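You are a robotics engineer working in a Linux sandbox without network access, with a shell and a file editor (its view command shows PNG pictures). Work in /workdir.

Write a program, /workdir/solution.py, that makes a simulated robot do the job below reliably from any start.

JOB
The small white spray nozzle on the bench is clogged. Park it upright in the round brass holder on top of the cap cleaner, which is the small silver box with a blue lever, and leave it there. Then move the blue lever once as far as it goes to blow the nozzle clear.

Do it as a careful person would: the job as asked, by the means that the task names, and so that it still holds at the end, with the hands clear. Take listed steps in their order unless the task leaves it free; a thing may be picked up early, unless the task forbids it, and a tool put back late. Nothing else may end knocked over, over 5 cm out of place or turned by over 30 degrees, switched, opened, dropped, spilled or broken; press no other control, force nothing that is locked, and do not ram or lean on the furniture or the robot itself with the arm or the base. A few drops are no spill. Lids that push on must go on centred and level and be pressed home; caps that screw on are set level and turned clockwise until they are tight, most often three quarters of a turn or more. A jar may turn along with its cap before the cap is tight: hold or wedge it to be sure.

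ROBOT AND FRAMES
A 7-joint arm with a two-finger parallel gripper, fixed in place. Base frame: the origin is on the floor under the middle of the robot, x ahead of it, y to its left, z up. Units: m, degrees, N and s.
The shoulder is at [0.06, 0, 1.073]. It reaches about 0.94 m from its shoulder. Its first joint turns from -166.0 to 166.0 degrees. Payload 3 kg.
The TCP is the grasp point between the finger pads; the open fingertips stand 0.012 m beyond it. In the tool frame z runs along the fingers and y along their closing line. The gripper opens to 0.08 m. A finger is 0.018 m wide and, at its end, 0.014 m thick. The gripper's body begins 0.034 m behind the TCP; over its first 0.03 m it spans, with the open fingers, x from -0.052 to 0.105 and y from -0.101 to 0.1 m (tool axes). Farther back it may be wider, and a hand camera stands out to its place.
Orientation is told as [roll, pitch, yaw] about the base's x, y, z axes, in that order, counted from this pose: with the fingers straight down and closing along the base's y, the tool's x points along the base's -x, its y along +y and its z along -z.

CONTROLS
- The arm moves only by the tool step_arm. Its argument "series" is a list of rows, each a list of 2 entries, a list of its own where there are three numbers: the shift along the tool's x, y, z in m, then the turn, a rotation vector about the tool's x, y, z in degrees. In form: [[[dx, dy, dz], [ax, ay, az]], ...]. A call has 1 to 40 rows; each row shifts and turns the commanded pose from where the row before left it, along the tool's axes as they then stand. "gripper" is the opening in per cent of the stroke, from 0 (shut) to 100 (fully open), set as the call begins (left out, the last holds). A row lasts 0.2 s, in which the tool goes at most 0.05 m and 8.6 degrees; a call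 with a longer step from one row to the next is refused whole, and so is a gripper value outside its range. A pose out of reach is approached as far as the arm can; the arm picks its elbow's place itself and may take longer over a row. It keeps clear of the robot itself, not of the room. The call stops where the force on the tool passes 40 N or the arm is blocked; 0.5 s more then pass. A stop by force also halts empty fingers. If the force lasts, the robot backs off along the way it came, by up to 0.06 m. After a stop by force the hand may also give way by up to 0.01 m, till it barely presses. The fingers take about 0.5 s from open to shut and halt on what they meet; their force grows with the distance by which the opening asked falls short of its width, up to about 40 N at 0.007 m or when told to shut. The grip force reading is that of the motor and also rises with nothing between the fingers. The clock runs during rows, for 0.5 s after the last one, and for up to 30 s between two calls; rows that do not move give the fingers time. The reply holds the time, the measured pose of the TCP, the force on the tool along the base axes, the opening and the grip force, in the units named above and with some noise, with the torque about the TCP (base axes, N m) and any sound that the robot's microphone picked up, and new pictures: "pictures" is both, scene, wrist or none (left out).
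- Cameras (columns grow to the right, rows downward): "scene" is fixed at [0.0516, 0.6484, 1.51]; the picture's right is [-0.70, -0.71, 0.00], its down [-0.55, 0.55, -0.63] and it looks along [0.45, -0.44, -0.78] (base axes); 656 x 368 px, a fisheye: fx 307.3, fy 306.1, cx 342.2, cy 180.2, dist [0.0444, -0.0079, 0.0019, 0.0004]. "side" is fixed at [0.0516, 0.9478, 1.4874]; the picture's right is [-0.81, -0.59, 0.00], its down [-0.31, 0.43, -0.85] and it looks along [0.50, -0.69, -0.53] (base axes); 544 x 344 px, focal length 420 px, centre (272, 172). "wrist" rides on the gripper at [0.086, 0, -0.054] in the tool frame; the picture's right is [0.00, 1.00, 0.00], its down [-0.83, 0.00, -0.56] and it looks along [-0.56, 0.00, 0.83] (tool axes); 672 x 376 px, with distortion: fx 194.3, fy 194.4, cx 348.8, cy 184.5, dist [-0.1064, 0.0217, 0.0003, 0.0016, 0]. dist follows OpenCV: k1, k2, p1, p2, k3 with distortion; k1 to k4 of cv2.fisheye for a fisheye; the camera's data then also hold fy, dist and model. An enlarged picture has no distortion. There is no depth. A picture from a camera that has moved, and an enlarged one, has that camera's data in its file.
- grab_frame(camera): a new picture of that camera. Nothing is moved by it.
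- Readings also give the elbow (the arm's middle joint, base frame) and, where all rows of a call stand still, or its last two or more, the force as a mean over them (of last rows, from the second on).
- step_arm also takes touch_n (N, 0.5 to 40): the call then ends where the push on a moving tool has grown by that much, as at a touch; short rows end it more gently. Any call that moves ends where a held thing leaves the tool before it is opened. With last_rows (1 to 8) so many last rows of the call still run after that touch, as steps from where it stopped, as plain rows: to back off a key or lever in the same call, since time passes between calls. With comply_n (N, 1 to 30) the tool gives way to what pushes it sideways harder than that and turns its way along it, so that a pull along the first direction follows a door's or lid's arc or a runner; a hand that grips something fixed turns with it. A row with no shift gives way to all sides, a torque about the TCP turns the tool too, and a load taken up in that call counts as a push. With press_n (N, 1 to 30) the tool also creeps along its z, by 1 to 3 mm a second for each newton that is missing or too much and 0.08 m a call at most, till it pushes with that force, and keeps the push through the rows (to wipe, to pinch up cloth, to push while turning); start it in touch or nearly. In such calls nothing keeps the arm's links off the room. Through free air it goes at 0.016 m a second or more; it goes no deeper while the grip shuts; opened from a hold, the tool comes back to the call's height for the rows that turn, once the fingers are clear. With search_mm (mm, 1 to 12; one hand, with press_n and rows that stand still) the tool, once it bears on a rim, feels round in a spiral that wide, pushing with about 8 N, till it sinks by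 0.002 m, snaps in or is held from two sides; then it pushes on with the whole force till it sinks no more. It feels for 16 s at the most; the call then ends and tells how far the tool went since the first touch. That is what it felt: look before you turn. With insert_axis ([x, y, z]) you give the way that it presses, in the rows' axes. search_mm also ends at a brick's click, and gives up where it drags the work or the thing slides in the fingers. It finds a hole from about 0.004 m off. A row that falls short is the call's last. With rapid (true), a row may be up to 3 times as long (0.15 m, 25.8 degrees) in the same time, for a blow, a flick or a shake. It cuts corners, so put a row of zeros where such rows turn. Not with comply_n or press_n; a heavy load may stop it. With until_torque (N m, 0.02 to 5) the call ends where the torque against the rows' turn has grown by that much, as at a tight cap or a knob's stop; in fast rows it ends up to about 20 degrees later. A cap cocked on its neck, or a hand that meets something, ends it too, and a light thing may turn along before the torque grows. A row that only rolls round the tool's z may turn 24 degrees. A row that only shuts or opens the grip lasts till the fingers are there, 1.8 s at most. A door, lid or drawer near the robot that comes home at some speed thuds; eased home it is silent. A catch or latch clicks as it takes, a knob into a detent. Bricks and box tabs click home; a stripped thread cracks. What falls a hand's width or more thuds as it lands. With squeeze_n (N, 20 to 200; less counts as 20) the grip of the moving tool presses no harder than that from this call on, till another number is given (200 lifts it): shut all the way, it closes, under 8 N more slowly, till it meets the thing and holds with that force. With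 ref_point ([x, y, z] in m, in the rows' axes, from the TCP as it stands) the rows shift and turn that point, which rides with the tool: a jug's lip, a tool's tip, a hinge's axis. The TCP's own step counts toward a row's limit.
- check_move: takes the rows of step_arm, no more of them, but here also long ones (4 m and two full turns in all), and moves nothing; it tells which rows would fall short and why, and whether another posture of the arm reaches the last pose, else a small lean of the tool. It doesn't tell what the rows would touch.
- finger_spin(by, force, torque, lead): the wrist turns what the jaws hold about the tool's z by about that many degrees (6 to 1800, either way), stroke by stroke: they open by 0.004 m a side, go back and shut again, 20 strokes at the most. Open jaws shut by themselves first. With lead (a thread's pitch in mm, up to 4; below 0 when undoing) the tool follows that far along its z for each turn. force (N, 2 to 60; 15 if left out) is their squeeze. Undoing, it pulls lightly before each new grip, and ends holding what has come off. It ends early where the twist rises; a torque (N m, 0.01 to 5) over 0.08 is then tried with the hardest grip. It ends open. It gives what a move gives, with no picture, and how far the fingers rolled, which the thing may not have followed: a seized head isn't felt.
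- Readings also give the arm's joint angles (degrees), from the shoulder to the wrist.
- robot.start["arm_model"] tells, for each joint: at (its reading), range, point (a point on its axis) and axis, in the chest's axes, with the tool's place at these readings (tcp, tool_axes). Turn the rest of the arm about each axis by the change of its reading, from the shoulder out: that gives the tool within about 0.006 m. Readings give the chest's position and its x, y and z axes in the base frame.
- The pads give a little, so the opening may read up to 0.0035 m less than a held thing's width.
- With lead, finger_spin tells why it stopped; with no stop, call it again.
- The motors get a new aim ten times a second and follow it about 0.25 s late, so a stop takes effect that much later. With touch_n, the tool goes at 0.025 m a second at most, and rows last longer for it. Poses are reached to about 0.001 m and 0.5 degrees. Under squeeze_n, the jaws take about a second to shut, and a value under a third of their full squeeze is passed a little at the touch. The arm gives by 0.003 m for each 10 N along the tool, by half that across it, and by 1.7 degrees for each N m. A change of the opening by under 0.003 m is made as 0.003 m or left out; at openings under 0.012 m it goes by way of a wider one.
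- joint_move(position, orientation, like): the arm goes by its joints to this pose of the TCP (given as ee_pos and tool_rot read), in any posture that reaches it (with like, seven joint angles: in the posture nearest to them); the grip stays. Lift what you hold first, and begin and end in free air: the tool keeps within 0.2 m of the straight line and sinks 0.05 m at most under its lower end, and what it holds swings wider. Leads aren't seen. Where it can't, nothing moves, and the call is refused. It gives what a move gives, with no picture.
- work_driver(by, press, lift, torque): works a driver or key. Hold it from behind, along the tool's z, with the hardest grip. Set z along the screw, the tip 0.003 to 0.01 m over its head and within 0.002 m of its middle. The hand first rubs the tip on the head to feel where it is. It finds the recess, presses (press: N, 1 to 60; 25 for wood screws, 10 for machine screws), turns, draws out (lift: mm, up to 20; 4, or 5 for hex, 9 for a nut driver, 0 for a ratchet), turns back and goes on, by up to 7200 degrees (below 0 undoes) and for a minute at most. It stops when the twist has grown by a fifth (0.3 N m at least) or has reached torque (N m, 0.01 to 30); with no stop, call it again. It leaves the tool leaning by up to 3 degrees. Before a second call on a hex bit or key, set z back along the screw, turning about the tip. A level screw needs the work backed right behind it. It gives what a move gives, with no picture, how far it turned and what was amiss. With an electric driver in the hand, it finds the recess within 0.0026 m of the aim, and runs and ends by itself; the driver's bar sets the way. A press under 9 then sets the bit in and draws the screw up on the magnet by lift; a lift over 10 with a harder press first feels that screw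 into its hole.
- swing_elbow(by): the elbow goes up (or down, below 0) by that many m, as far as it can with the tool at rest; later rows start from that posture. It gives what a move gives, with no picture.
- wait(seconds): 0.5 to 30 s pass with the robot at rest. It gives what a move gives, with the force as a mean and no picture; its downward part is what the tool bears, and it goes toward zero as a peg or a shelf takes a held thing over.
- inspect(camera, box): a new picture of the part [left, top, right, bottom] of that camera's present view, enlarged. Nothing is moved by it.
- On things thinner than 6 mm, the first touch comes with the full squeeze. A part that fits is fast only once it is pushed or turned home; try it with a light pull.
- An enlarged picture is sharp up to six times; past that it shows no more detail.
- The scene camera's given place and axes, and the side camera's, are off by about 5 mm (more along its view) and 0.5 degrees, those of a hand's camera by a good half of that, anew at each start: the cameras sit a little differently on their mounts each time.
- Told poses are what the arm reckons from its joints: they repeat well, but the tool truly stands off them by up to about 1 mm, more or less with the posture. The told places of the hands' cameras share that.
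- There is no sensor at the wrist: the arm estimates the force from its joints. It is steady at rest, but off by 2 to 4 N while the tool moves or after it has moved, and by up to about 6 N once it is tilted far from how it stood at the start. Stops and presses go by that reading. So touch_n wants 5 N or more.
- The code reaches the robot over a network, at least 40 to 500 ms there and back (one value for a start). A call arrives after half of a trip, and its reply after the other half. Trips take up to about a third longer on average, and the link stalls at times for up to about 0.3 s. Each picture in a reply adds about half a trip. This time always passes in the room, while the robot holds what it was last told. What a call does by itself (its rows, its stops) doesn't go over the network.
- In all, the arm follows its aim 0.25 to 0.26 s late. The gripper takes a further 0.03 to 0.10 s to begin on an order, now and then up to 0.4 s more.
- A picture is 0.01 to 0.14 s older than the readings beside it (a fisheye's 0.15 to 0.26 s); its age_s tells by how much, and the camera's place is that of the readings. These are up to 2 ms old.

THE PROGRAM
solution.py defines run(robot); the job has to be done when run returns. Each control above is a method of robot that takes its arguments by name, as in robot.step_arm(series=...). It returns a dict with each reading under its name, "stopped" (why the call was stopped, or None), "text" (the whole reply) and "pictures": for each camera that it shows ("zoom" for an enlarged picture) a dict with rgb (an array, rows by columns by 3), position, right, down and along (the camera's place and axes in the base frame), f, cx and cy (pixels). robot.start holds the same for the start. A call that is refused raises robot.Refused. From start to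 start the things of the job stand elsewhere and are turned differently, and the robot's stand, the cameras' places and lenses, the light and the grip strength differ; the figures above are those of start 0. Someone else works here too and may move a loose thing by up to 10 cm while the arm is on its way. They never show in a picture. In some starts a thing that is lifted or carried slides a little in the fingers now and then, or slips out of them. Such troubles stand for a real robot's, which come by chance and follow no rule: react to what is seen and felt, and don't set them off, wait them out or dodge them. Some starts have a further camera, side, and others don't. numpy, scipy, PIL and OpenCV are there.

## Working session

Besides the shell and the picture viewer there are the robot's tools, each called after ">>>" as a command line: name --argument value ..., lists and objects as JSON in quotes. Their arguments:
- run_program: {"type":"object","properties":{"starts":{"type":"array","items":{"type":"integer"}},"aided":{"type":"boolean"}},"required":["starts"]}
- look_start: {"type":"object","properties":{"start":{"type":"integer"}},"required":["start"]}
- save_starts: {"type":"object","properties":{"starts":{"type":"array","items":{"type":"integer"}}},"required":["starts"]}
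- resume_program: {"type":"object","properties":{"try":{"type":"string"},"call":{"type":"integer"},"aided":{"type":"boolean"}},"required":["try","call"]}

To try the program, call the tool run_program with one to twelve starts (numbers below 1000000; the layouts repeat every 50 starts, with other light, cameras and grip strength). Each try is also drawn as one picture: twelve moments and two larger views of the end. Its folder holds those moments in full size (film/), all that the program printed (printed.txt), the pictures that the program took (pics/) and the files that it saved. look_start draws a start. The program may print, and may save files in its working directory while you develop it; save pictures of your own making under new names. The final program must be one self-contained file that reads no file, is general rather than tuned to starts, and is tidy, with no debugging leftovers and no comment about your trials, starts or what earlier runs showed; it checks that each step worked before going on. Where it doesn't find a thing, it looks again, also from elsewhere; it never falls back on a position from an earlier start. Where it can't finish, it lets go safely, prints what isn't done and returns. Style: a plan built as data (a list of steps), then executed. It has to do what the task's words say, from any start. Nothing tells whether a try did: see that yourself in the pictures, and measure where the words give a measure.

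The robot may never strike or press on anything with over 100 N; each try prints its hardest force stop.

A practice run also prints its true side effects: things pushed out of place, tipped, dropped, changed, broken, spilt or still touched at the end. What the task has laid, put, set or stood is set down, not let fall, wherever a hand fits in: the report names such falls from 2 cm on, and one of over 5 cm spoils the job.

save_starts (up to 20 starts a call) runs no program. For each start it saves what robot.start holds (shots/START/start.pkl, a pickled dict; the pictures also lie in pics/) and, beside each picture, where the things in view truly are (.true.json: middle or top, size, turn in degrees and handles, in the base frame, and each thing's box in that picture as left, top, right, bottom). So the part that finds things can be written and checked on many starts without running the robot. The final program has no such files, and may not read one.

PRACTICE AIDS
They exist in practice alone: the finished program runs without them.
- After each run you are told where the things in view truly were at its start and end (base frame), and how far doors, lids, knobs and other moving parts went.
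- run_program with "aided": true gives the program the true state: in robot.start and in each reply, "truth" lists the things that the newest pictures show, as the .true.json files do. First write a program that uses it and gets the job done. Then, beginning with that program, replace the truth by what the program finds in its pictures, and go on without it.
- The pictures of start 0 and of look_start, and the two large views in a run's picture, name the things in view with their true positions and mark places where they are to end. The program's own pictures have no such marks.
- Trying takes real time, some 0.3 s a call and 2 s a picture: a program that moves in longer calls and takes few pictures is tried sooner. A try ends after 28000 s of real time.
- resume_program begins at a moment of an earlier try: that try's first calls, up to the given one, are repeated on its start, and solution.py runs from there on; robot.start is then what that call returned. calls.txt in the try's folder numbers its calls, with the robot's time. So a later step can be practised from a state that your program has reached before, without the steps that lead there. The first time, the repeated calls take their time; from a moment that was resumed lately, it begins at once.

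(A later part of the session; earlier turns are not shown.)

>>> run_program --starts '[0,1,5,7,9,16,28,29,39,21]' --aided true

```text
start 0: the program ran to its end; ended at 46 s after 30 calls; force stops 0; side effects: none; picture: runs/011_start0/film.png
truly, at the start (base frame, m): clogged nozzle middle [0.543, 0.424, 0.887], turned -87.0 degrees; cap cleaner spigot top [0.368, 0.608, 0.944], turned -135.0 degrees; cap cleaner air lever middle [0.412, 0.573, 0.977], turned to -0.0 degrees (shut 0.0, open 35.0); clogged caps dish middle [0.526, 0.252, 0.888], turned -45.0 degrees
truly, at the end (base frame, m): clogged nozzle middle [0.543, 0.424, 0.887], turned -87.0 degrees; cap cleaner spigot top [0.368, 0.608, 0.944], turned -135.0 degrees; cap cleaner air lever middle [0.412, 0.573, 0.977], turned to -0.0 degrees (shut 0.0, open 35.0); clogged caps dish middle [0.526, 0.252, 0.888], turned -45.0 degrees; compressor switch middle [0.747, 0.351, 1.059], turned to -0.0 degrees (shut 0.0, open 50.0); compressor drain valve middle [0.731, 0.306, 0.949], turned to 0.0 degrees (shut 0.0, open 90.0); right aerosol bench drawer middle [0.473, 0.473, 0.747], slid to 0.0 (shut 0.0, open 0.36)
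truly, parts that move: cap cleaner air lever turns from 0 (shut) to 35 (open) degrees: -0 at the start, -0 to -0 on the way, -0 at the end; compressor switch turns from 0 (shut) to 50 (open) degrees: -0 at the start, -0 to -0 on the way, -0 at the end; compressor drain valve turns from 0 (shut) to 90 (open) degrees: 0 at the start, 0 to 0 on the way, 0 at the end; ink mixer cup slides from 0 (shut) to 5 (open) mm: -0 at the start, -0 to -0 on the way, -0 at the end; ink mixer switch turns from 0 (shut) to 50 (open) degrees: -0 at the start, -0 to -0 on the way, -0 at the end; right aerosol bench drawer slides from 0 (shut) to 360 (open) mm: 0 at the start, 0 to 0 on the way, 0 at the end

start 1: the program ran to its end; ended at 44 s after 31 calls; force stops 0; side effects: none; picture: runs/011_start1/film.png
truly, at the start (base frame, m): clogged nozzle middle [0.387, 0.507, 0.887], turned -107.0 degrees; cap cleaner spigot top [0.297, 0.537, 0.944], turned -135.0 degrees; cap cleaner air lever middle [0.341, 0.503, 0.977], turned to -0.0 degrees (shut 0.0, open 35.0); ink bottle cap middle [0.028, 0.58, 1.021], turned -45.0 degrees; ink bottle middle [0.028, 0.58, 0.947], turned -45.0 degrees; ink mixer cup middle [0.156, 0.735, 0.975], slid to -0.0 (shut 0.0, open 0.005); ink bottle middle [-0.028, 0.636, 0.947], turned -45.0 degrees; ink mixer switch middle [0.072, 0.694, 0.906], turned to -0.0 degrees (shut 0.0, open 50.0); clogged caps dish middle [0.394, 0.243, 0.888], turned -45.0 degrees
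truly, at the end (base frame, m): clogged nozzle middle [0.387, 0.507, 0.887], turned -107.0 degrees; cap cleaner spigot top [0.297, 0.537, 0.944], turned -135.0 degrees; cap cleaner air lever middle [0.341, 0.503, 0.977], turned to -0.0 degrees (shut 0.0, open 35.0); clogged caps dish middle [0.394, 0.243, 0.888], turned -45.0 degrees; ink bottle cap middle [0.028, 0.58, 1.021], turned -45.0 degrees; compressor switch middle [0.676, 0.28, 1.059], turned to -0.0 degrees (shut 0.0, open 50.0); ink mixer cup middle [0.156, 0.735, 0.975], slid to -0.0 (shut 0.0, open 0.005); ink bottle middle [0.028, 0.58, 0.947], turned -45.0 degrees; right aerosol bench drawer middle [0.403, 0.403, 0.747], slid to 0.0 (shut 0.0, open 0.36); compressor drain valve middle [0.66, 0.236, 0.949], turned to 0.0 degrees (shut 0.0, open 90.0); ink bottle cap middle [-0.028, 0.636, 1.021], turned -45.0 degrees; ink mixer switch middle [0.072, 0.694, 0.906], turned to -0.0 degrees (shut 0.0, open 50.0)
truly, parts that move: cap cleaner air lever turns from 0 (shut) to 35 (open) degrees: -0 at the start, -0 to -0 on the way, -0 at the end; ink mixer cup slides from 0 (shut) to 5 (open) mm: -0 at the start, -0 to -0 on the way, -0 at the end; ink mixer switch turns from 0 (shut) to 50 (open) degrees: -0 at the start, -0 to -0 on the way, -0 at the end; compressor drain valve turns from 0 (shut) to 90 (open) degrees: 0 at the start, 0 to 0 on the way, 0 at the end; compressor switch turns from 0 (shut) to 50 (open) degrees: -0 at the start, -0 to -0 on the way, -0 at the end; right aerosol bench drawer slides from 0 (shut) to 360 (open) mm: 0 at the start, 0 to 0 on the way, 0 at the end

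start 5: the program ran to its end; ended at 43 s after 29 calls; force stops 0; side effects: none; picture: runs/011_start5/film.png
truly, at the start (base frame, m): clogged nozzle middle [0.242, 0.624, 0.887], turned 160.0 degrees; cap cleaner spigot top [0.33, 0.59, 0.944], turned -90.0 degrees; cap cleaner air lever middle [0.386, 0.597, 0.977], turned to -0.0 degrees (shut 0.0, open 35.0); clogged caps dish middle [0.635, 0.45, 0.888], turned 0.0 degrees
truly, at the end (base frame, m): clogged nozzle middle [0.242, 0.624, 0.887], turned 160.0 degrees; cap cleaner spigot top [0.33, 0.59, 0.944], turned -90.0 degrees; cap cleaner air lever middle [0.386, 0.597, 0.977], turned to -0.0 degrees (shut 0.0, open 35.0); ink bottle cap middle [0.11, 0.43, 1.021], turned 0.0 degrees; ink mixer cup middle [0.09, 0.63, 0.975], slid to -0.0 (shut 0.0, open 0.005); ink bottle cap middle [0.03, 0.43, 1.021], turned 0.0 degrees; ink bottle middle [0.11, 0.43, 0.947], turned 0.0 degrees; ink mixer switch middle [0.06, 0.541, 0.906], turned to -0.0 degrees (shut 0.0, open 50.0); ink bottle middle [0.03, 0.43, 0.947], turned 0.0 degrees; stirring stick middle [-0.17, 0.475, 0.988], turned 0.0 degrees; ink mixer cord middle [0.109, 0.86, 0.895]
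truly, parts that move: cap cleaner air lever turns from 0 (shut) to 35 (open) degrees: -0 at the start, -0 to -0 on the way, -0 at the end; compressor switch turns from 0 (shut) to 50 (open) degrees: -0 at the start, -0 to -0 on the way, -0 at the end; compressor drain valve turns from 0 (shut) to 90 (open) degrees: 0 at the start, 0 to 0 on the way, 0 at the end; ink mixer cup slides from 0 (shut) to 5 (open) mm: -0 at the start, -0 to -0 on the way, -0 at the end; ink mixer switch turns from 0 (shut) to 50 (open) degrees: -0 at the start, -0 to -0 on the way, -0 at the end

start 7: the program ran to its end; ended at 49 s after 30 calls; force stops 0; side effects: none; picture: runs/011_start7/film.png
truly, at the start (base frame, m): clogged nozzle middle [0.013, 0.672, 0.887], turned -28.0 degrees; cap cleaner spigot top [0.368, 0.537, 0.944], turned -135.0 degrees; cap cleaner air lever middle [0.412, 0.503, 0.977], turned to -0.0 degrees (shut 0.0, open 35.0); compressor switch middle [0.747, 0.28, 1.059], turned to -0.0 degrees (shut 0.0, open 50.0)
truly, at the end (base frame, m): clogged nozzle middle [0.013, 0.672, 0.887], turned -28.0 degrees; cap cleaner spigot top [0.368, 0.537, 0.944], turned -135.0 degrees; cap cleaner air lever middle [0.412, 0.503, 0.977], turned to -0.0 degrees (shut 0.0, open 35.0); ink bottle cap middle [0.042, 0.636, 1.021], turned -45.0 degrees; ink bottle cap middle [0.099, 0.58, 1.021], turned -45.0 degrees; ink bottle middle [0.042, 0.636, 0.947], turned -45.0 degrees; ink bottle middle [0.099, 0.58, 0.947], turned -45.0 degrees; stirring stick middle [-0.102, 0.774, 0.988], turned -45.0 degrees; ink mixer switch middle [0.142, 0.694, 0.906], turned to -0.0 degrees (shut 0.0, open 50.0); stirring stick middle [-0.067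, 0.81, 0.988], turned -45.0 degrees; ink mixer cup middle [0.226, 0.735, 0.975], slid to -0.0 (shut 0.0, open 0.005); black tint pump middle [0.127, 0.94, 1.224], slid to -0.0 (shut 0.0, open 0.013)
truly, parts that move: cap cleaner air lever turns from 0 (shut) to 35 (open) degrees: -0 at the start, -0 to -0 on the way, -0 at the end; compressor switch turns from 0 (shut) to 50 (open) degrees: -0 at the start, -0 to -0 on the way, -0 at the end; compressor drain valve turns from 0 (shut) to 90 (open) degrees: 0 at the start, 0 to 0 on the way, 0 at the end; ink mixer cup slides from 0 (shut) to 5 (open) mm: -0 at the start, -0 to -0 on the way, -0 at the end; ink mixer switch turns from 0 (shut) to 50 (open) degrees: -0 at the start, -0 to -0 on the way, -0 at the end; black tint pump slides from 0 (shut) to 13 (open) mm: -0 at the start, -0 to -0 on the way, -0 at the end; blue tint pump slides from 0 (shut) to 13 (open) mm: -0 at the start, -0 to -0 on the way, -0 at the end; yellow tint pump slides from 0 (shut) to 13 (open) mm: -0 at the start, -0 to -0 on the way, -0 at the end

start 9: the program ran to its end; ended at 53 s after 31 calls; force stops 0; side effects: none; picture: runs/011_start9/film.png
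truly, at the start (base frame, m): clogged nozzle middle [0.476, 0.49, 0.887], turned -28.0 degrees; cap cleaner spigot top [0.69, 0.17, 0.944], turned -180.0 degrees; cap cleaner air lever middle [0.697, 0.114, 0.977], turned to -0.0 degrees (shut 0.0, open 35.0); ink bottle cap middle [0.53, 0.39, 1.021], turned -90.0 degrees; ink bottle cap middle [0.53, 0.47, 1.021], turned -90.0 degrees; ink bottle middle [0.53, 0.39, 0.947], turned -90.0 degrees; ink bottle middle [0.53, 0.47, 0.947], turned -90.0 degrees
truly, at the end (base frame, m): clogged nozzle middle [0.476, 0.49, 0.887], turned -28.0 degrees; cap cleaner spigot top [0.69, 0.17, 0.944], turned -180.0 degrees; cap cleaner air lever middle [0.697, 0.114, 0.977], turned to -0.0 degrees (shut 0.0, open 35.0); ink bottle cap middle [0.53, 0.39, 1.021], turned -90.0 degrees; ink bottle cap middle [0.53, 0.47, 1.021], turned -90.0 degrees; ink bottle middle [0.53, 0.39, 0.947], turned -90.0 degrees; ink bottle middle [0.53, 0.47, 0.947], turned -90.0 degrees; stirring stick middle [0.525, 0.67, 0.988], turned -90.0 degrees; ink mixer switch middle [0.641, 0.44, 0.906], turned to -0.0 degrees (shut 0.0, open 50.0); stirring stick middle [0.575, 0.67, 0.988], turned -90.0 degrees; ink mixer cup middle [0.73, 0.41, 0.975], slid to -0.0 (shut 0.0, open 0.005)
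truly, parts that move: cap cleaner air lever turns from 0 (shut) to 35 (open) degrees: -0 at the start, -0 to -0 on the way, -0 at the end; compressor switch turns from 0 (shut) to 50 (open) degrees: -0 at the start, -0 to -0 on the way, -0 at the end; compressor drain valve turns from 0 (shut) to 90 (open) degrees: 0 at the start, 0 to 0 on the way, 0 at the end; ink mixer cup slides from 0 (shut) to 5 (open) mm: -0 at the start, -0 to -0 on the way, -0 at the end; ink mixer switch turns from 0 (shut) to 50 (open) degrees: -0 at the start, -0 to -0 on the way, -0 at the end; black tint pump slides from 0 (shut) to 13 (open) mm: -0 at the start, -0 to -0 on the way, -0 at the end; blue tint pump slides from 0 (shut) to 13 (open) mm: -0 at the start, -0 to -0 on the way, -0 at the end; right aerosol bench drawer slides from 0 (shut) to 360 (open) mm: 0 at the start, 0 to 0 on the way, 0 at the end

start 16: the program ran to its end; ended at 50 s after 31 calls; force stops 0; side effects: none; picture: runs/011_start16/film.png
truly, at the start (base frame, m): clogged nozzle middle [0.032, 0.497, 0.887], turned 85.0 degrees; cap cleaner spigot top [0.368, 0.467, 0.944], turned -135.0 degrees; cap cleaner air lever middle [0.412, 0.432, 0.977], turned to -0.0 degrees (shut 0.0, open 35.0); ink bottle cap middle [0.099, 0.509, 1.021], turned -45.0 degrees; ink bottle cap middle [0.042, 0.566, 1.021], turned -45.0 degrees; ink bottle middle [0.099, 0.509, 0.947], turned -45.0 degrees; ink bottle middle [0.042, 0.566, 0.947], turned -45.0 degrees; ink mixer cup middle [0.226, 0.665, 0.975], slid to -0.0 (shut 0.0, open 0.005); ink mixer switch middle [0.142, 0.623, 0.906], turned to -0.0 degrees (shut 0.0, open 50.0)
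truly, at the end (base frame, m): clogged nozzle middle [0.032, 0.497, 0.887], turned 85.0 degrees; cap cleaner spigot top [0.368, 0.467, 0.944], turned -135.0 degrees; cap cleaner air lever middle [0.412, 0.432, 0.977], turned to -0.0 degrees (shut 0.0, open 35.0); ink bottle cap middle [0.099, 0.509, 1.021], turned -45.0 degrees; ink bottle cap middle [0.042, 0.566, 1.021], turned -45.0 degrees; ink bottle middle [0.099, 0.509, 0.947], turned -45.0 degrees; ink bottle middle [0.042, 0.566, 0.947], turned -45.0 degrees; ink mixer switch middle [0.142, 0.623, 0.906], turned to -0.0 degrees (shut 0.0, open 50.0); ink mixer cup middle [0.226, 0.665, 0.975], slid to -0.0 (shut 0.0, open 0.005); stirring stick middle [-0.103, 0.704, 0.988], turned -45.0 degrees; stirring stick middle [-0.067, 0.739, 0.988], turned -45.0 degrees
truly, parts that move: cap cleaner air lever turns from 0 (shut) to 35 (open) degrees: -0 at the start, -0 to -0 on the way, -0 at the end; ink mixer cup slides from 0 (shut) to 5 (open) mm: -0 at the start, -0 to -0 on the way, -0 at the end; ink mixer switch turns from 0 (shut) to 50 (open) degrees: -0 at the start, -0 to -0 on the way, -0 at the end; compressor switch turns from 0 (shut) to 50 (open) degrees: -0 at the start, -0 to -0 on the way, -0 at the end; compressor drain valve turns from 0 (shut) to 90 (open) degrees: 0 at the start, 0 to 0 on the way, 0 at the end; black tint pump slides from 0 (shut) to 13 (open) mm: -0 at the start, -0 to -0 on the way, -0 at the end; blue tint pump slides from 0 (shut) to 13 (open) mm: -0 at the start, -0 to -0 on the way, -0 at the end; yellow tint pump slides from 0 (shut) to 13 (open) mm: -0 at the start, -0 to -0 on the way, -0 at the end

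start 28: the program ran to its end; ended at 66 s after 39 calls; force stops 0; side effects: none; picture: runs/011_start28/film.png
truly, at the start (base frame, m): clogged nozzle middle [0.379, -0.708, 0.887], turned -47.0 degrees; cap cleaner spigot top [0.37, -0.59, 0.944], turned 90.0 degrees; cap cleaner air lever middle [0.314, -0.597, 0.977], turned to -0.0 degrees (shut 0.0, open 35.0); compressor switch middle [-0.08, -0.676, 1.059], turned to -0.0 degrees (shut 0.0, open 50.0); compressor drain valve middle [-0.1, -0.633, 0.949], turned to 0.0 degrees (shut 0.0, open 90.0)
truly, at the end (base frame, m): clogged nozzle middle [0.379, -0.708, 0.887], turned -47.0 degrees; cap cleaner spigot top [0.37, -0.59, 0.944], turned 90.0 degrees; cap cleaner air lever middle [0.314, -0.597, 0.977], turned to -0.0 degrees (shut 0.0, open 35.0); clogged caps dish middle [0.17, -0.531, 0.888], turned -180.0 degrees; ink mixer cup middle [0.61, -0.63, 0.975], slid to -0.0 (shut 0.0, open 0.005); ink bottle cap middle [0.59, -0.43, 1.021], turned -180.0 degrees; ink bottle middle [0.59, -0.43, 0.947], turned -180.0 degrees; ink mixer switch middle [0.64, -0.541, 0.906], turned to -0.0 degrees (shut 0.0, open 50.0); ink bottle cap middle [0.67, -0.43, 1.021], turned -180.0 degrees; ink mixer cord middle [0.592, -0.86, 0.895]; compressor switch middle [-0.08, -0.676, 1.059], turned to -0.0 degrees (shut 0.0, open 50.0); ink bottle middle [0.67, -0.43, 0.947], turned -180.0 degrees
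truly, parts that move: cap cleaner air lever turns from 0 (shut) to 35 (open) degrees: -0 at the start, -0 to -0 on the way, -0 at the end; compressor switch turns from 0 (shut) to 50 (open) degrees: -0 at the start, -0 to -0 on the way, -0 at the end; compressor drain valve turns from 0 (shut) to 90 (open) degrees: 0 at the start, 0 to 0 on the way, 0 at the end; ink mixer cup slides from 0 (shut) to 5 (open) mm: -0 at the start, -0 to -0 on the way, -0 at the end; ink mixer switch turns from 0 (shut) to 50 (open) degrees: -0 at the start, -0 to -0 on the way, -0 at the end

start 29: the program ran to its end; ended at 46 s after 31 calls; force stops 0; side effects: none; picture: runs/011_start29/film.png
truly, at the start (base frame, m): clogged nozzle middle [0.11, 0.692, 0.887], turned -76.0 degrees; cap cleaner spigot top [0.368, 0.537, 0.944], turned -135.0 degrees; cap cleaner air lever middle [0.412, 0.503, 0.977], turned to -0.0 degrees (shut 0.0, open 35.0); ink bottle cap middle [0.099, 0.58, 1.021], turned -45.0 degrees; ink bottle cap middle [0.042, 0.636, 1.021], turned -45.0 degrees; ink bottle middle [0.099, 0.58, 0.947], turned -45.0 degrees; ink bottle middle [0.042, 0.636, 0.947], turned -45.0 degrees; ink mixer switch middle [0.142, 0.694, 0.906], turned to -0.0 degrees (shut 0.0, open 50.0)
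truly, at the end (base frame, m): clogged nozzle middle [0.11, 0.692, 0.887], turned -76.0 degrees; cap cleaner spigot top [0.368, 0.537, 0.944], turned -135.0 degrees; cap cleaner air lever middle [0.412, 0.503, 0.977], turned to -0.0 degrees (shut 0.0, open 35.0); ink bottle cap middle [0.099, 0.58, 1.021], turned -45.0 degrees; ink bottle cap middle [0.042, 0.636, 1.021], turned -45.0 degrees; ink bottle middle [0.099, 0.58, 0.947], turned -45.0 degrees; ink bottle middle [0.042, 0.636, 0.947], turned -45.0 degrees; ink mixer cup middle [0.226, 0.735, 0.975], slid to -0.0 (shut 0.0, open 0.005); ink mixer switch middle [0.142, 0.694, 0.906], turned to -0.0 degrees (shut 0.0, open 50.0); stirring stick middle [-0.102, 0.774, 0.988], turned -45.0 degrees; stirring stick middle [-0.067, 0.81, 0.988], turned -45.0 degrees; black tint pump middle [0.127, 0.94, 1.224], slid to -0.0 (shut 0.0, open 0.013); blue tint pump middle [0.049, 1.018, 1.224], slid to -0.0 (shut 0.0, open 0.013)
truly, parts that move: cap cleaner air lever turns from 0 (shut) to 35 (open) degrees: -0 at the start, -0 to -0 on the way, -0 at the end; ink mixer switch turns from 0 (shut) to 50 (open) degrees: -0 at the start, -0 to -0 on the way, -0 at the end; compressor switch turns from 0 (shut) to 50 (open) degrees: -0 at the start, -0 to -0 on the way, -0 at the end; compressor drain valve turns from 0 (shut) to 90 (open) degrees: 0 at the start, 0 to 0 on the way, 0 at the end; ink mixer cup slides from 0 (shut) to 5 (open) mm: -0 at the start, -0 to -0 on the way, -0 at the end; black tint pump slides from 0 (shut) to 13 (open) mm: -0 at the start, -0 to -0 on the way, -0 at the end; blue tint pump slides from 0 (shut) to 13 (open) mm: -0 at the start, -0 to -0 on the way, -0 at the end; yellow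 tint pump slides from 0 (shut) to 13 (open) mm: -0 at the start, -0 to -0 on the way, -0 at the end

start 39: the program ran to its end; ended at 47 s after 31 calls; force stops 0; side effects: none; picture: runs/011_start39/film.png
truly, at the start (base frame, m): clogged nozzle middle [0.413, -0.174, 0.887], turned -35.0 degrees; cap cleaner spigot top [0.537, -0.368, 0.944], turned 135.0 degrees; cap cleaner air lever middle [0.503, -0.412, 0.977], turned to -0.0 degrees (shut 0.0, open 35.0); compressor switch middle [0.28, -0.747, 1.059], turned to -0.0 degrees (shut 0.0, open 50.0); compressor drain valve middle [0.236, -0.731, 0.949], turned to 0.0 degrees (shut 0.0, open 90.0); clogged caps dish middle [0.366, -0.342, 0.888], turned -135.0 degrees
truly, at the end (base frame, m): clogged nozzle middle [0.413, -0.174, 0.887], turned -35.0 degrees; cap cleaner spigot top [0.537, -0.368, 0.944], turned 135.0 degrees; cap cleaner air lever middle [0.503, -0.412, 0.977], turned to -0.0 degrees (shut 0.0, open 35.0); ink bottle cap middle [0.58, -0.099, 1.021], turned -135.0 degrees; ink bottle middle [0.58, -0.099, 0.947], turned -135.0 degrees; clogged caps dish middle [0.366, -0.342, 0.888], turned -135.0 degrees; ink bottle cap middle [0.636, -0.042, 1.021], turned -135.0 degrees; ink bottle middle [0.636, -0.042, 0.947], turned -135.0 degrees; ink mixer switch middle [0.694, -0.142, 0.906], turned to -0.0 degrees (shut 0.0, open 50.0)
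truly, parts that move: cap cleaner air lever turns from 0 (shut) to 35 (open) degrees: -0 at the start, -0 to -0 on the way, -0 at the end; compressor switch turns from 0 (shut) to 50 (open) degrees: -0 at the start, -0 to -0 on the way, -0 at the end; compressor drain valve turns from 0 (shut) to 90 (open) degrees: 0 at the start, 0 to 0 on the way, 0 at the end; ink mixer cup slides from 0 (shut) to 5 (open) mm: -0 at the start, -0 to -0 on the way, -0 at the end; ink mixer switch turns from 0 (shut) to 50 (open) degrees: -0 at the start, -0 to -0 on the way, -0 at the end; black tint pump slides from 0 (shut) to 13 (open) mm: -0 at the start, -0 to -0 on the way, -0 at the end; blue tint pump slides from 0 (shut) to 13 (open) mm: -0 at the start, -0 to -0 on the way, -0 at the end; yellow tint pump slides from 0 (shut) to 13 (open) mm: -0 at the start, -0 to -0 on the way, -0 at the end

start 21: the program ran to its end; ended at 53 s after 31 calls; force stops 0; side effects: none; picture: runs/011_start21/film.png
truly, at the start (base frame, m): clogged nozzle middle [0.508, 0.083, 0.887], turned 105.0 degrees; cap cleaner spigot top [0.59, 0.07, 0.944], turned -180.0 degrees; cap cleaner air lever middle [0.597, 0.014, 0.977], turned to -0.0 degrees (shut 0.0, open 35.0); ink bottle cap middle [0.43, 0.29, 1.021], turned -90.0 degrees; ink bottle cap middle [0.43, 0.37, 1.021], turned -90.0 degrees; black tint pump middle [0.705, 0.525, 1.224], slid to -0.0 (shut 0.0, open 0.013); ink mixer cup middle [0.63, 0.31, 0.975], slid to -0.0 (shut 0.0, open 0.005); ink bottle middle [0.43, 0.29, 0.947], turned -90.0 degrees; ink bottle middle [0.43, 0.37, 0.947], turned -90.0 degrees; ink mixer switch middle [0.541, 0.34, 0.906], turned to -0.0 degrees (shut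 0.0, open 50.0); stirring stick middle [0.475, 0.57, 0.988], turned -90.0 degrees
truly, at the end (base frame, m): clogged nozzle middle [0.508, 0.083, 0.887], turned 105.0 degrees; cap cleaner spigot top [0.59, 0.07, 0.944], turned -180.0 degrees; cap cleaner air lever middle [0.597, 0.014, 0.977], turned to -0.0 degrees (shut 0.0, open 35.0); ink bottle cap middle [0.43, 0.29, 1.021], turned -90.0 degrees; ink bottle middle [0.43, 0.29, 0.947], turned -90.0 degrees; ink bottle cap middle [0.43, 0.37, 1.021], turned -90.0 degrees; clogged caps dish middle [0.45, -0.188, 0.888], turned -90.0 degrees; ink bottle middle [0.43, 0.37, 0.947], turned -90.0 degrees; ink mixer cup middle [0.63, 0.31, 0.975], slid to -0.0 (shut 0.0, open 0.005); ink mixer switch middle [0.541, 0.34, 0.906], turned to -0.0 degrees (shut 0.0, open 50.0)
truly, parts that move: cap cleaner air lever turns from 0 (shut) to 35 (open) degrees: -0 at the start, -0 to -0 on the way, -0 at the end; black tint pump slides from 0 (shut) to 13 (open) mm: -0 at the start, -0 to -0 on the way, -0 at the end; ink mixer cup slides from 0 (shut) to 5 (open) mm: -0 at the start, -0 to -0 on the way, -0 at the end; ink mixer switch turns from 0 (shut) to 50 (open) degrees: -0 at the start, -0 to -0 on the way, -0 at the end; compressor switch turns from 0 (shut) to 50 (open) degrees: -0 at the start, -0 to -0 on the way, -0 at the end; compressor drain valve turns from 0 (shut) to 90 (open) degrees: 0 at the start, 0 to 0 on the way, 0 at the end; blue tint pump slides from 0 (shut) to 13 (open) mm: -0 at the start, -0 to -0 on the way, -0 at the end; right aerosol bench drawer slides from 0 (shut) to 360 (open) mm: 0 at the start, 0 to 0 on the way, 0 at the end
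```

```bash
cd /workdir; ls; ls dev; ls runs; cat dev/base.py; cat dev/kin.py; cat dev/meas.py; cat dev/mont.py
```

```text
dev
pics
runs
shots
solution.py
start0
tab.py
base.py
kin.py
m1.py
meas.py
mont.py
runs
tab2.py
003_start0
004_start0
005_start11
006_start11
006_start19
006_start22
007_start119
007_start122
007_start169
007_start172
007_start19
007_start22
007_start69
007_start72
008_start172
008_start19
008_start22
008_start72
009_start122
009_start172
009_start19
009_start22
009_start72
010_start72
011_start0
011_start1
011_start16
011_start21
011_start28
011_start29
011_start39
011_start5
011_start7
011_start9
import numpy as np, cv2, pickle
from scipy.spatial.transform import Rotation as Rot
R0=np.diag([-1.,1.,-1.])
def rot_of(rpy): return Rot.from_euler('xyz',rpy,degrees=True).as_matrix()@R0
def down(yaw,tilt=0):
    return Rot.from_euler('z',yaw,degrees=True).as_matrix()@Rot.from_euler('y',tilt,degrees=True).as_matrix()@R0
class Arm:
    def __init__(s,robot):
        s.r=robot; s.note(robot.start)
    def note(s,rep):
        s.last=rep; s.p=np.array(rep['ee_pos'],float); s.R=rot_of(rep['tool_rot']); return rep
    def rows(s,p,R,step=0.04,turn=8):
        rv=Rot.from_matrix(s.R.T@R).as_rotvec()
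        n=max(1,int(np.ceil(max(np.linalg.norm(p-s.p)/step,np.degrees(np.linalg.norm(rv))/turn))))
        out=[];Rk=s.R
        for k in range(n):
            out.append([(Rk.T@(p-s.p)/n).tolist(),np.degrees(rv/n).tolist()])
            Rk=Rk@Rot.from_rotvec(rv/n).as_matrix()
        return out
    def go(s,p,R=None,step=0.04,**kw):
        R=s.R if R is None else R
        rows=s.rows(np.array(p,float),R,step)
        rep=s.note(s.r.step_arm(series=rows,**kw))
        LOG('go',np.round(p,4),'->',s.p,rep['tool_rot'],'F',rep['wrist_force'],'gap',rep['finger_gap'],rep['stopped'],rep['joint angles'])
        return rep
def truth(rep):
    return {t['name']:t for t in (rep['truth'] if isinstance(rep['truth'],list) else rep['truth']['things'])}
def project(c,P):
    P=np.atleast_2d(P)-c['position']
    x=P@c['right']/(P@c['along']);y=P@c['down']/(P@c['along'])
    if c.get('model')=='radial':
        k1,k2,p1,p2,k3=c['dist'];r=x*x+y*y;g=1+k1*r+k2*r*r+k3*r**3
        x,y=x*g+2*p1*x*y+p2*(r+2*x*x),y*g+p1*(r+2*y*y)+2*p2*x*y
    return np.stack([c['f']*x+c['cx'],c.get('fy',c['f'])*y+c['cy']],1)
def lean(az,tilt):
    a,t=np.radians([az,tilt]);h=np.array([np.cos(a),np.sin(a),0]);Z=np.array([0,0,1.])
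    z=h*np.sin(t)-Z*np.cos(t);x=h*np.cos(t)+Z*np.sin(t)
    return np.stack([x,np.cross(z,x),z],1)
def LOG(*a):
    with open('log.txt','a') as f: print(*a,file=f)
import numpy as np, pickle, re, sys
from base import *
class Kin:
    def __init__(s,start):
        m=start['arm_model']; s.at=np.radians(m['at']); s.lim=np.radians(m['range'])
        C=np.array(start['chest position'])
        s.pt=np.array(m['point'])+C; s.ax=np.array(m['axis']); s.ax/=np.linalg.norm(s.ax,axis=1)[:,None]
        s.tcp=np.array(m['tcp'])+C; s.R=np.array(m['tool_axes']).T
    def fk(s,q):
        R=np.eye(3);t=np.zeros(3);P=[];A=[]
        Rs=Rot.from_rotvec(s.ax*(q-s.at)[:,None]).as_matrix()
        for i in range(7):
            P.append(R@s.pt[i]+t);A.append(R@s.ax[i])
            t=t+R@(s.pt[i]-Rs[i]@s.pt[i]);R=R@Rs[i]
        return R@s.tcp+t,R@s.R,np.array(P),np.array(A)
    def step(s,q,p,R,it=3):
        for _ in range(it):
            x,Rx,P,A=s.fk(q)
            J=np.vstack([np.cross(A,x-P).T,A.T]);e=np.r_[p-x,Rot.from_matrix(R@Rx.T).as_rotvec()]
            q=np.clip(q+J.T@np.linalg.solve(J@J.T+1e-4*np.eye(6),e),s.lim[:,0],s.lim[:,1])
        return q
if __name__=='__main__':
  for run,st in (('005_start11',11),('006_start11',11),('006_start22',22)):
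    k=Kin(pickle.load(open(f'../shots/{st}/start.pkl','rb')));q=k.at.copy()
    for l in open(f'../runs/{run}/printed.txt'):
        if not l.startswith('go'): continue
        g=re.findall(r'\[([^\]]*)\]',l);f=lambda s:np.array([float(x) for x in s.replace(',',' ').split()])
        p,R,qq=f(g[1]),rot_of(f(g[2])),np.radians(f(g[-1]))
        p0,R0_,_,_=k.fk(q);rv=Rot.from_matrix(R@R0_.T).as_rotvec()
        if np.linalg.norm(p-p0)>.03 or np.linalg.norm(rv)>.2:
            for t in np.linspace(0,1,30)[1:]: q=k.step(q,p0+t*(p-p0),Rot.from_rotvec(rv*t).as_matrix()@R0_)
            print(np.degrees(qq).round(),np.degrees(q-qq).round(),(k.fk(qq)[0]-p).round(4),k.fk(qq)[2][3].round(2))
        q=qq
    print()
import json,numpy as np
def cam(p):
    c=json.load(open(p)); return {k:(np.array(v) if isinstance(v,list) else v) for k,v in c.items()}
def ray(c,u,v):
    d=c['along']+c['right']*(u-c['cx'])/c['f']+c['down']*(v-c['cy'])/c['f']; return d/np.linalg.norm(d)
def onz(c,u,v,z):
    d=ray(c,u,v); return c['position']+d*(z-c['position'][2])/d[2]
def tri(obs):
    A=np.zeros((3,3));b=np.zeros(3)
    for c,u,v in obs:
        d=ray(c,u,v);M=np.eye(3)-np.outer(d,d);A+=M;b+=M@c['position']
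    return np.linalg.solve(A,b)
import sys
from PIL import Image
out=sys.argv[1];cols=int(sys.argv[2]);sc=float(sys.argv[3]);fs=sys.argv[4:]
ims=[Image.open(f).convert('RGB') for f in fs]
ims=[i.resize((int(i.width*sc),int(i.height*sc)),Image.LANCZOS) if sc!=1 else i for i in ims]
w=max(i.width for i in ims);h=max(i.height for i in ims)
W=Image.new('RGB',(w*cols,h*((len(ims)+cols-1)//cols)))
for k,i in enumerate(ims): W.paste(i,(w*(k%cols),h*(k//cols)))
W.save(out)
```

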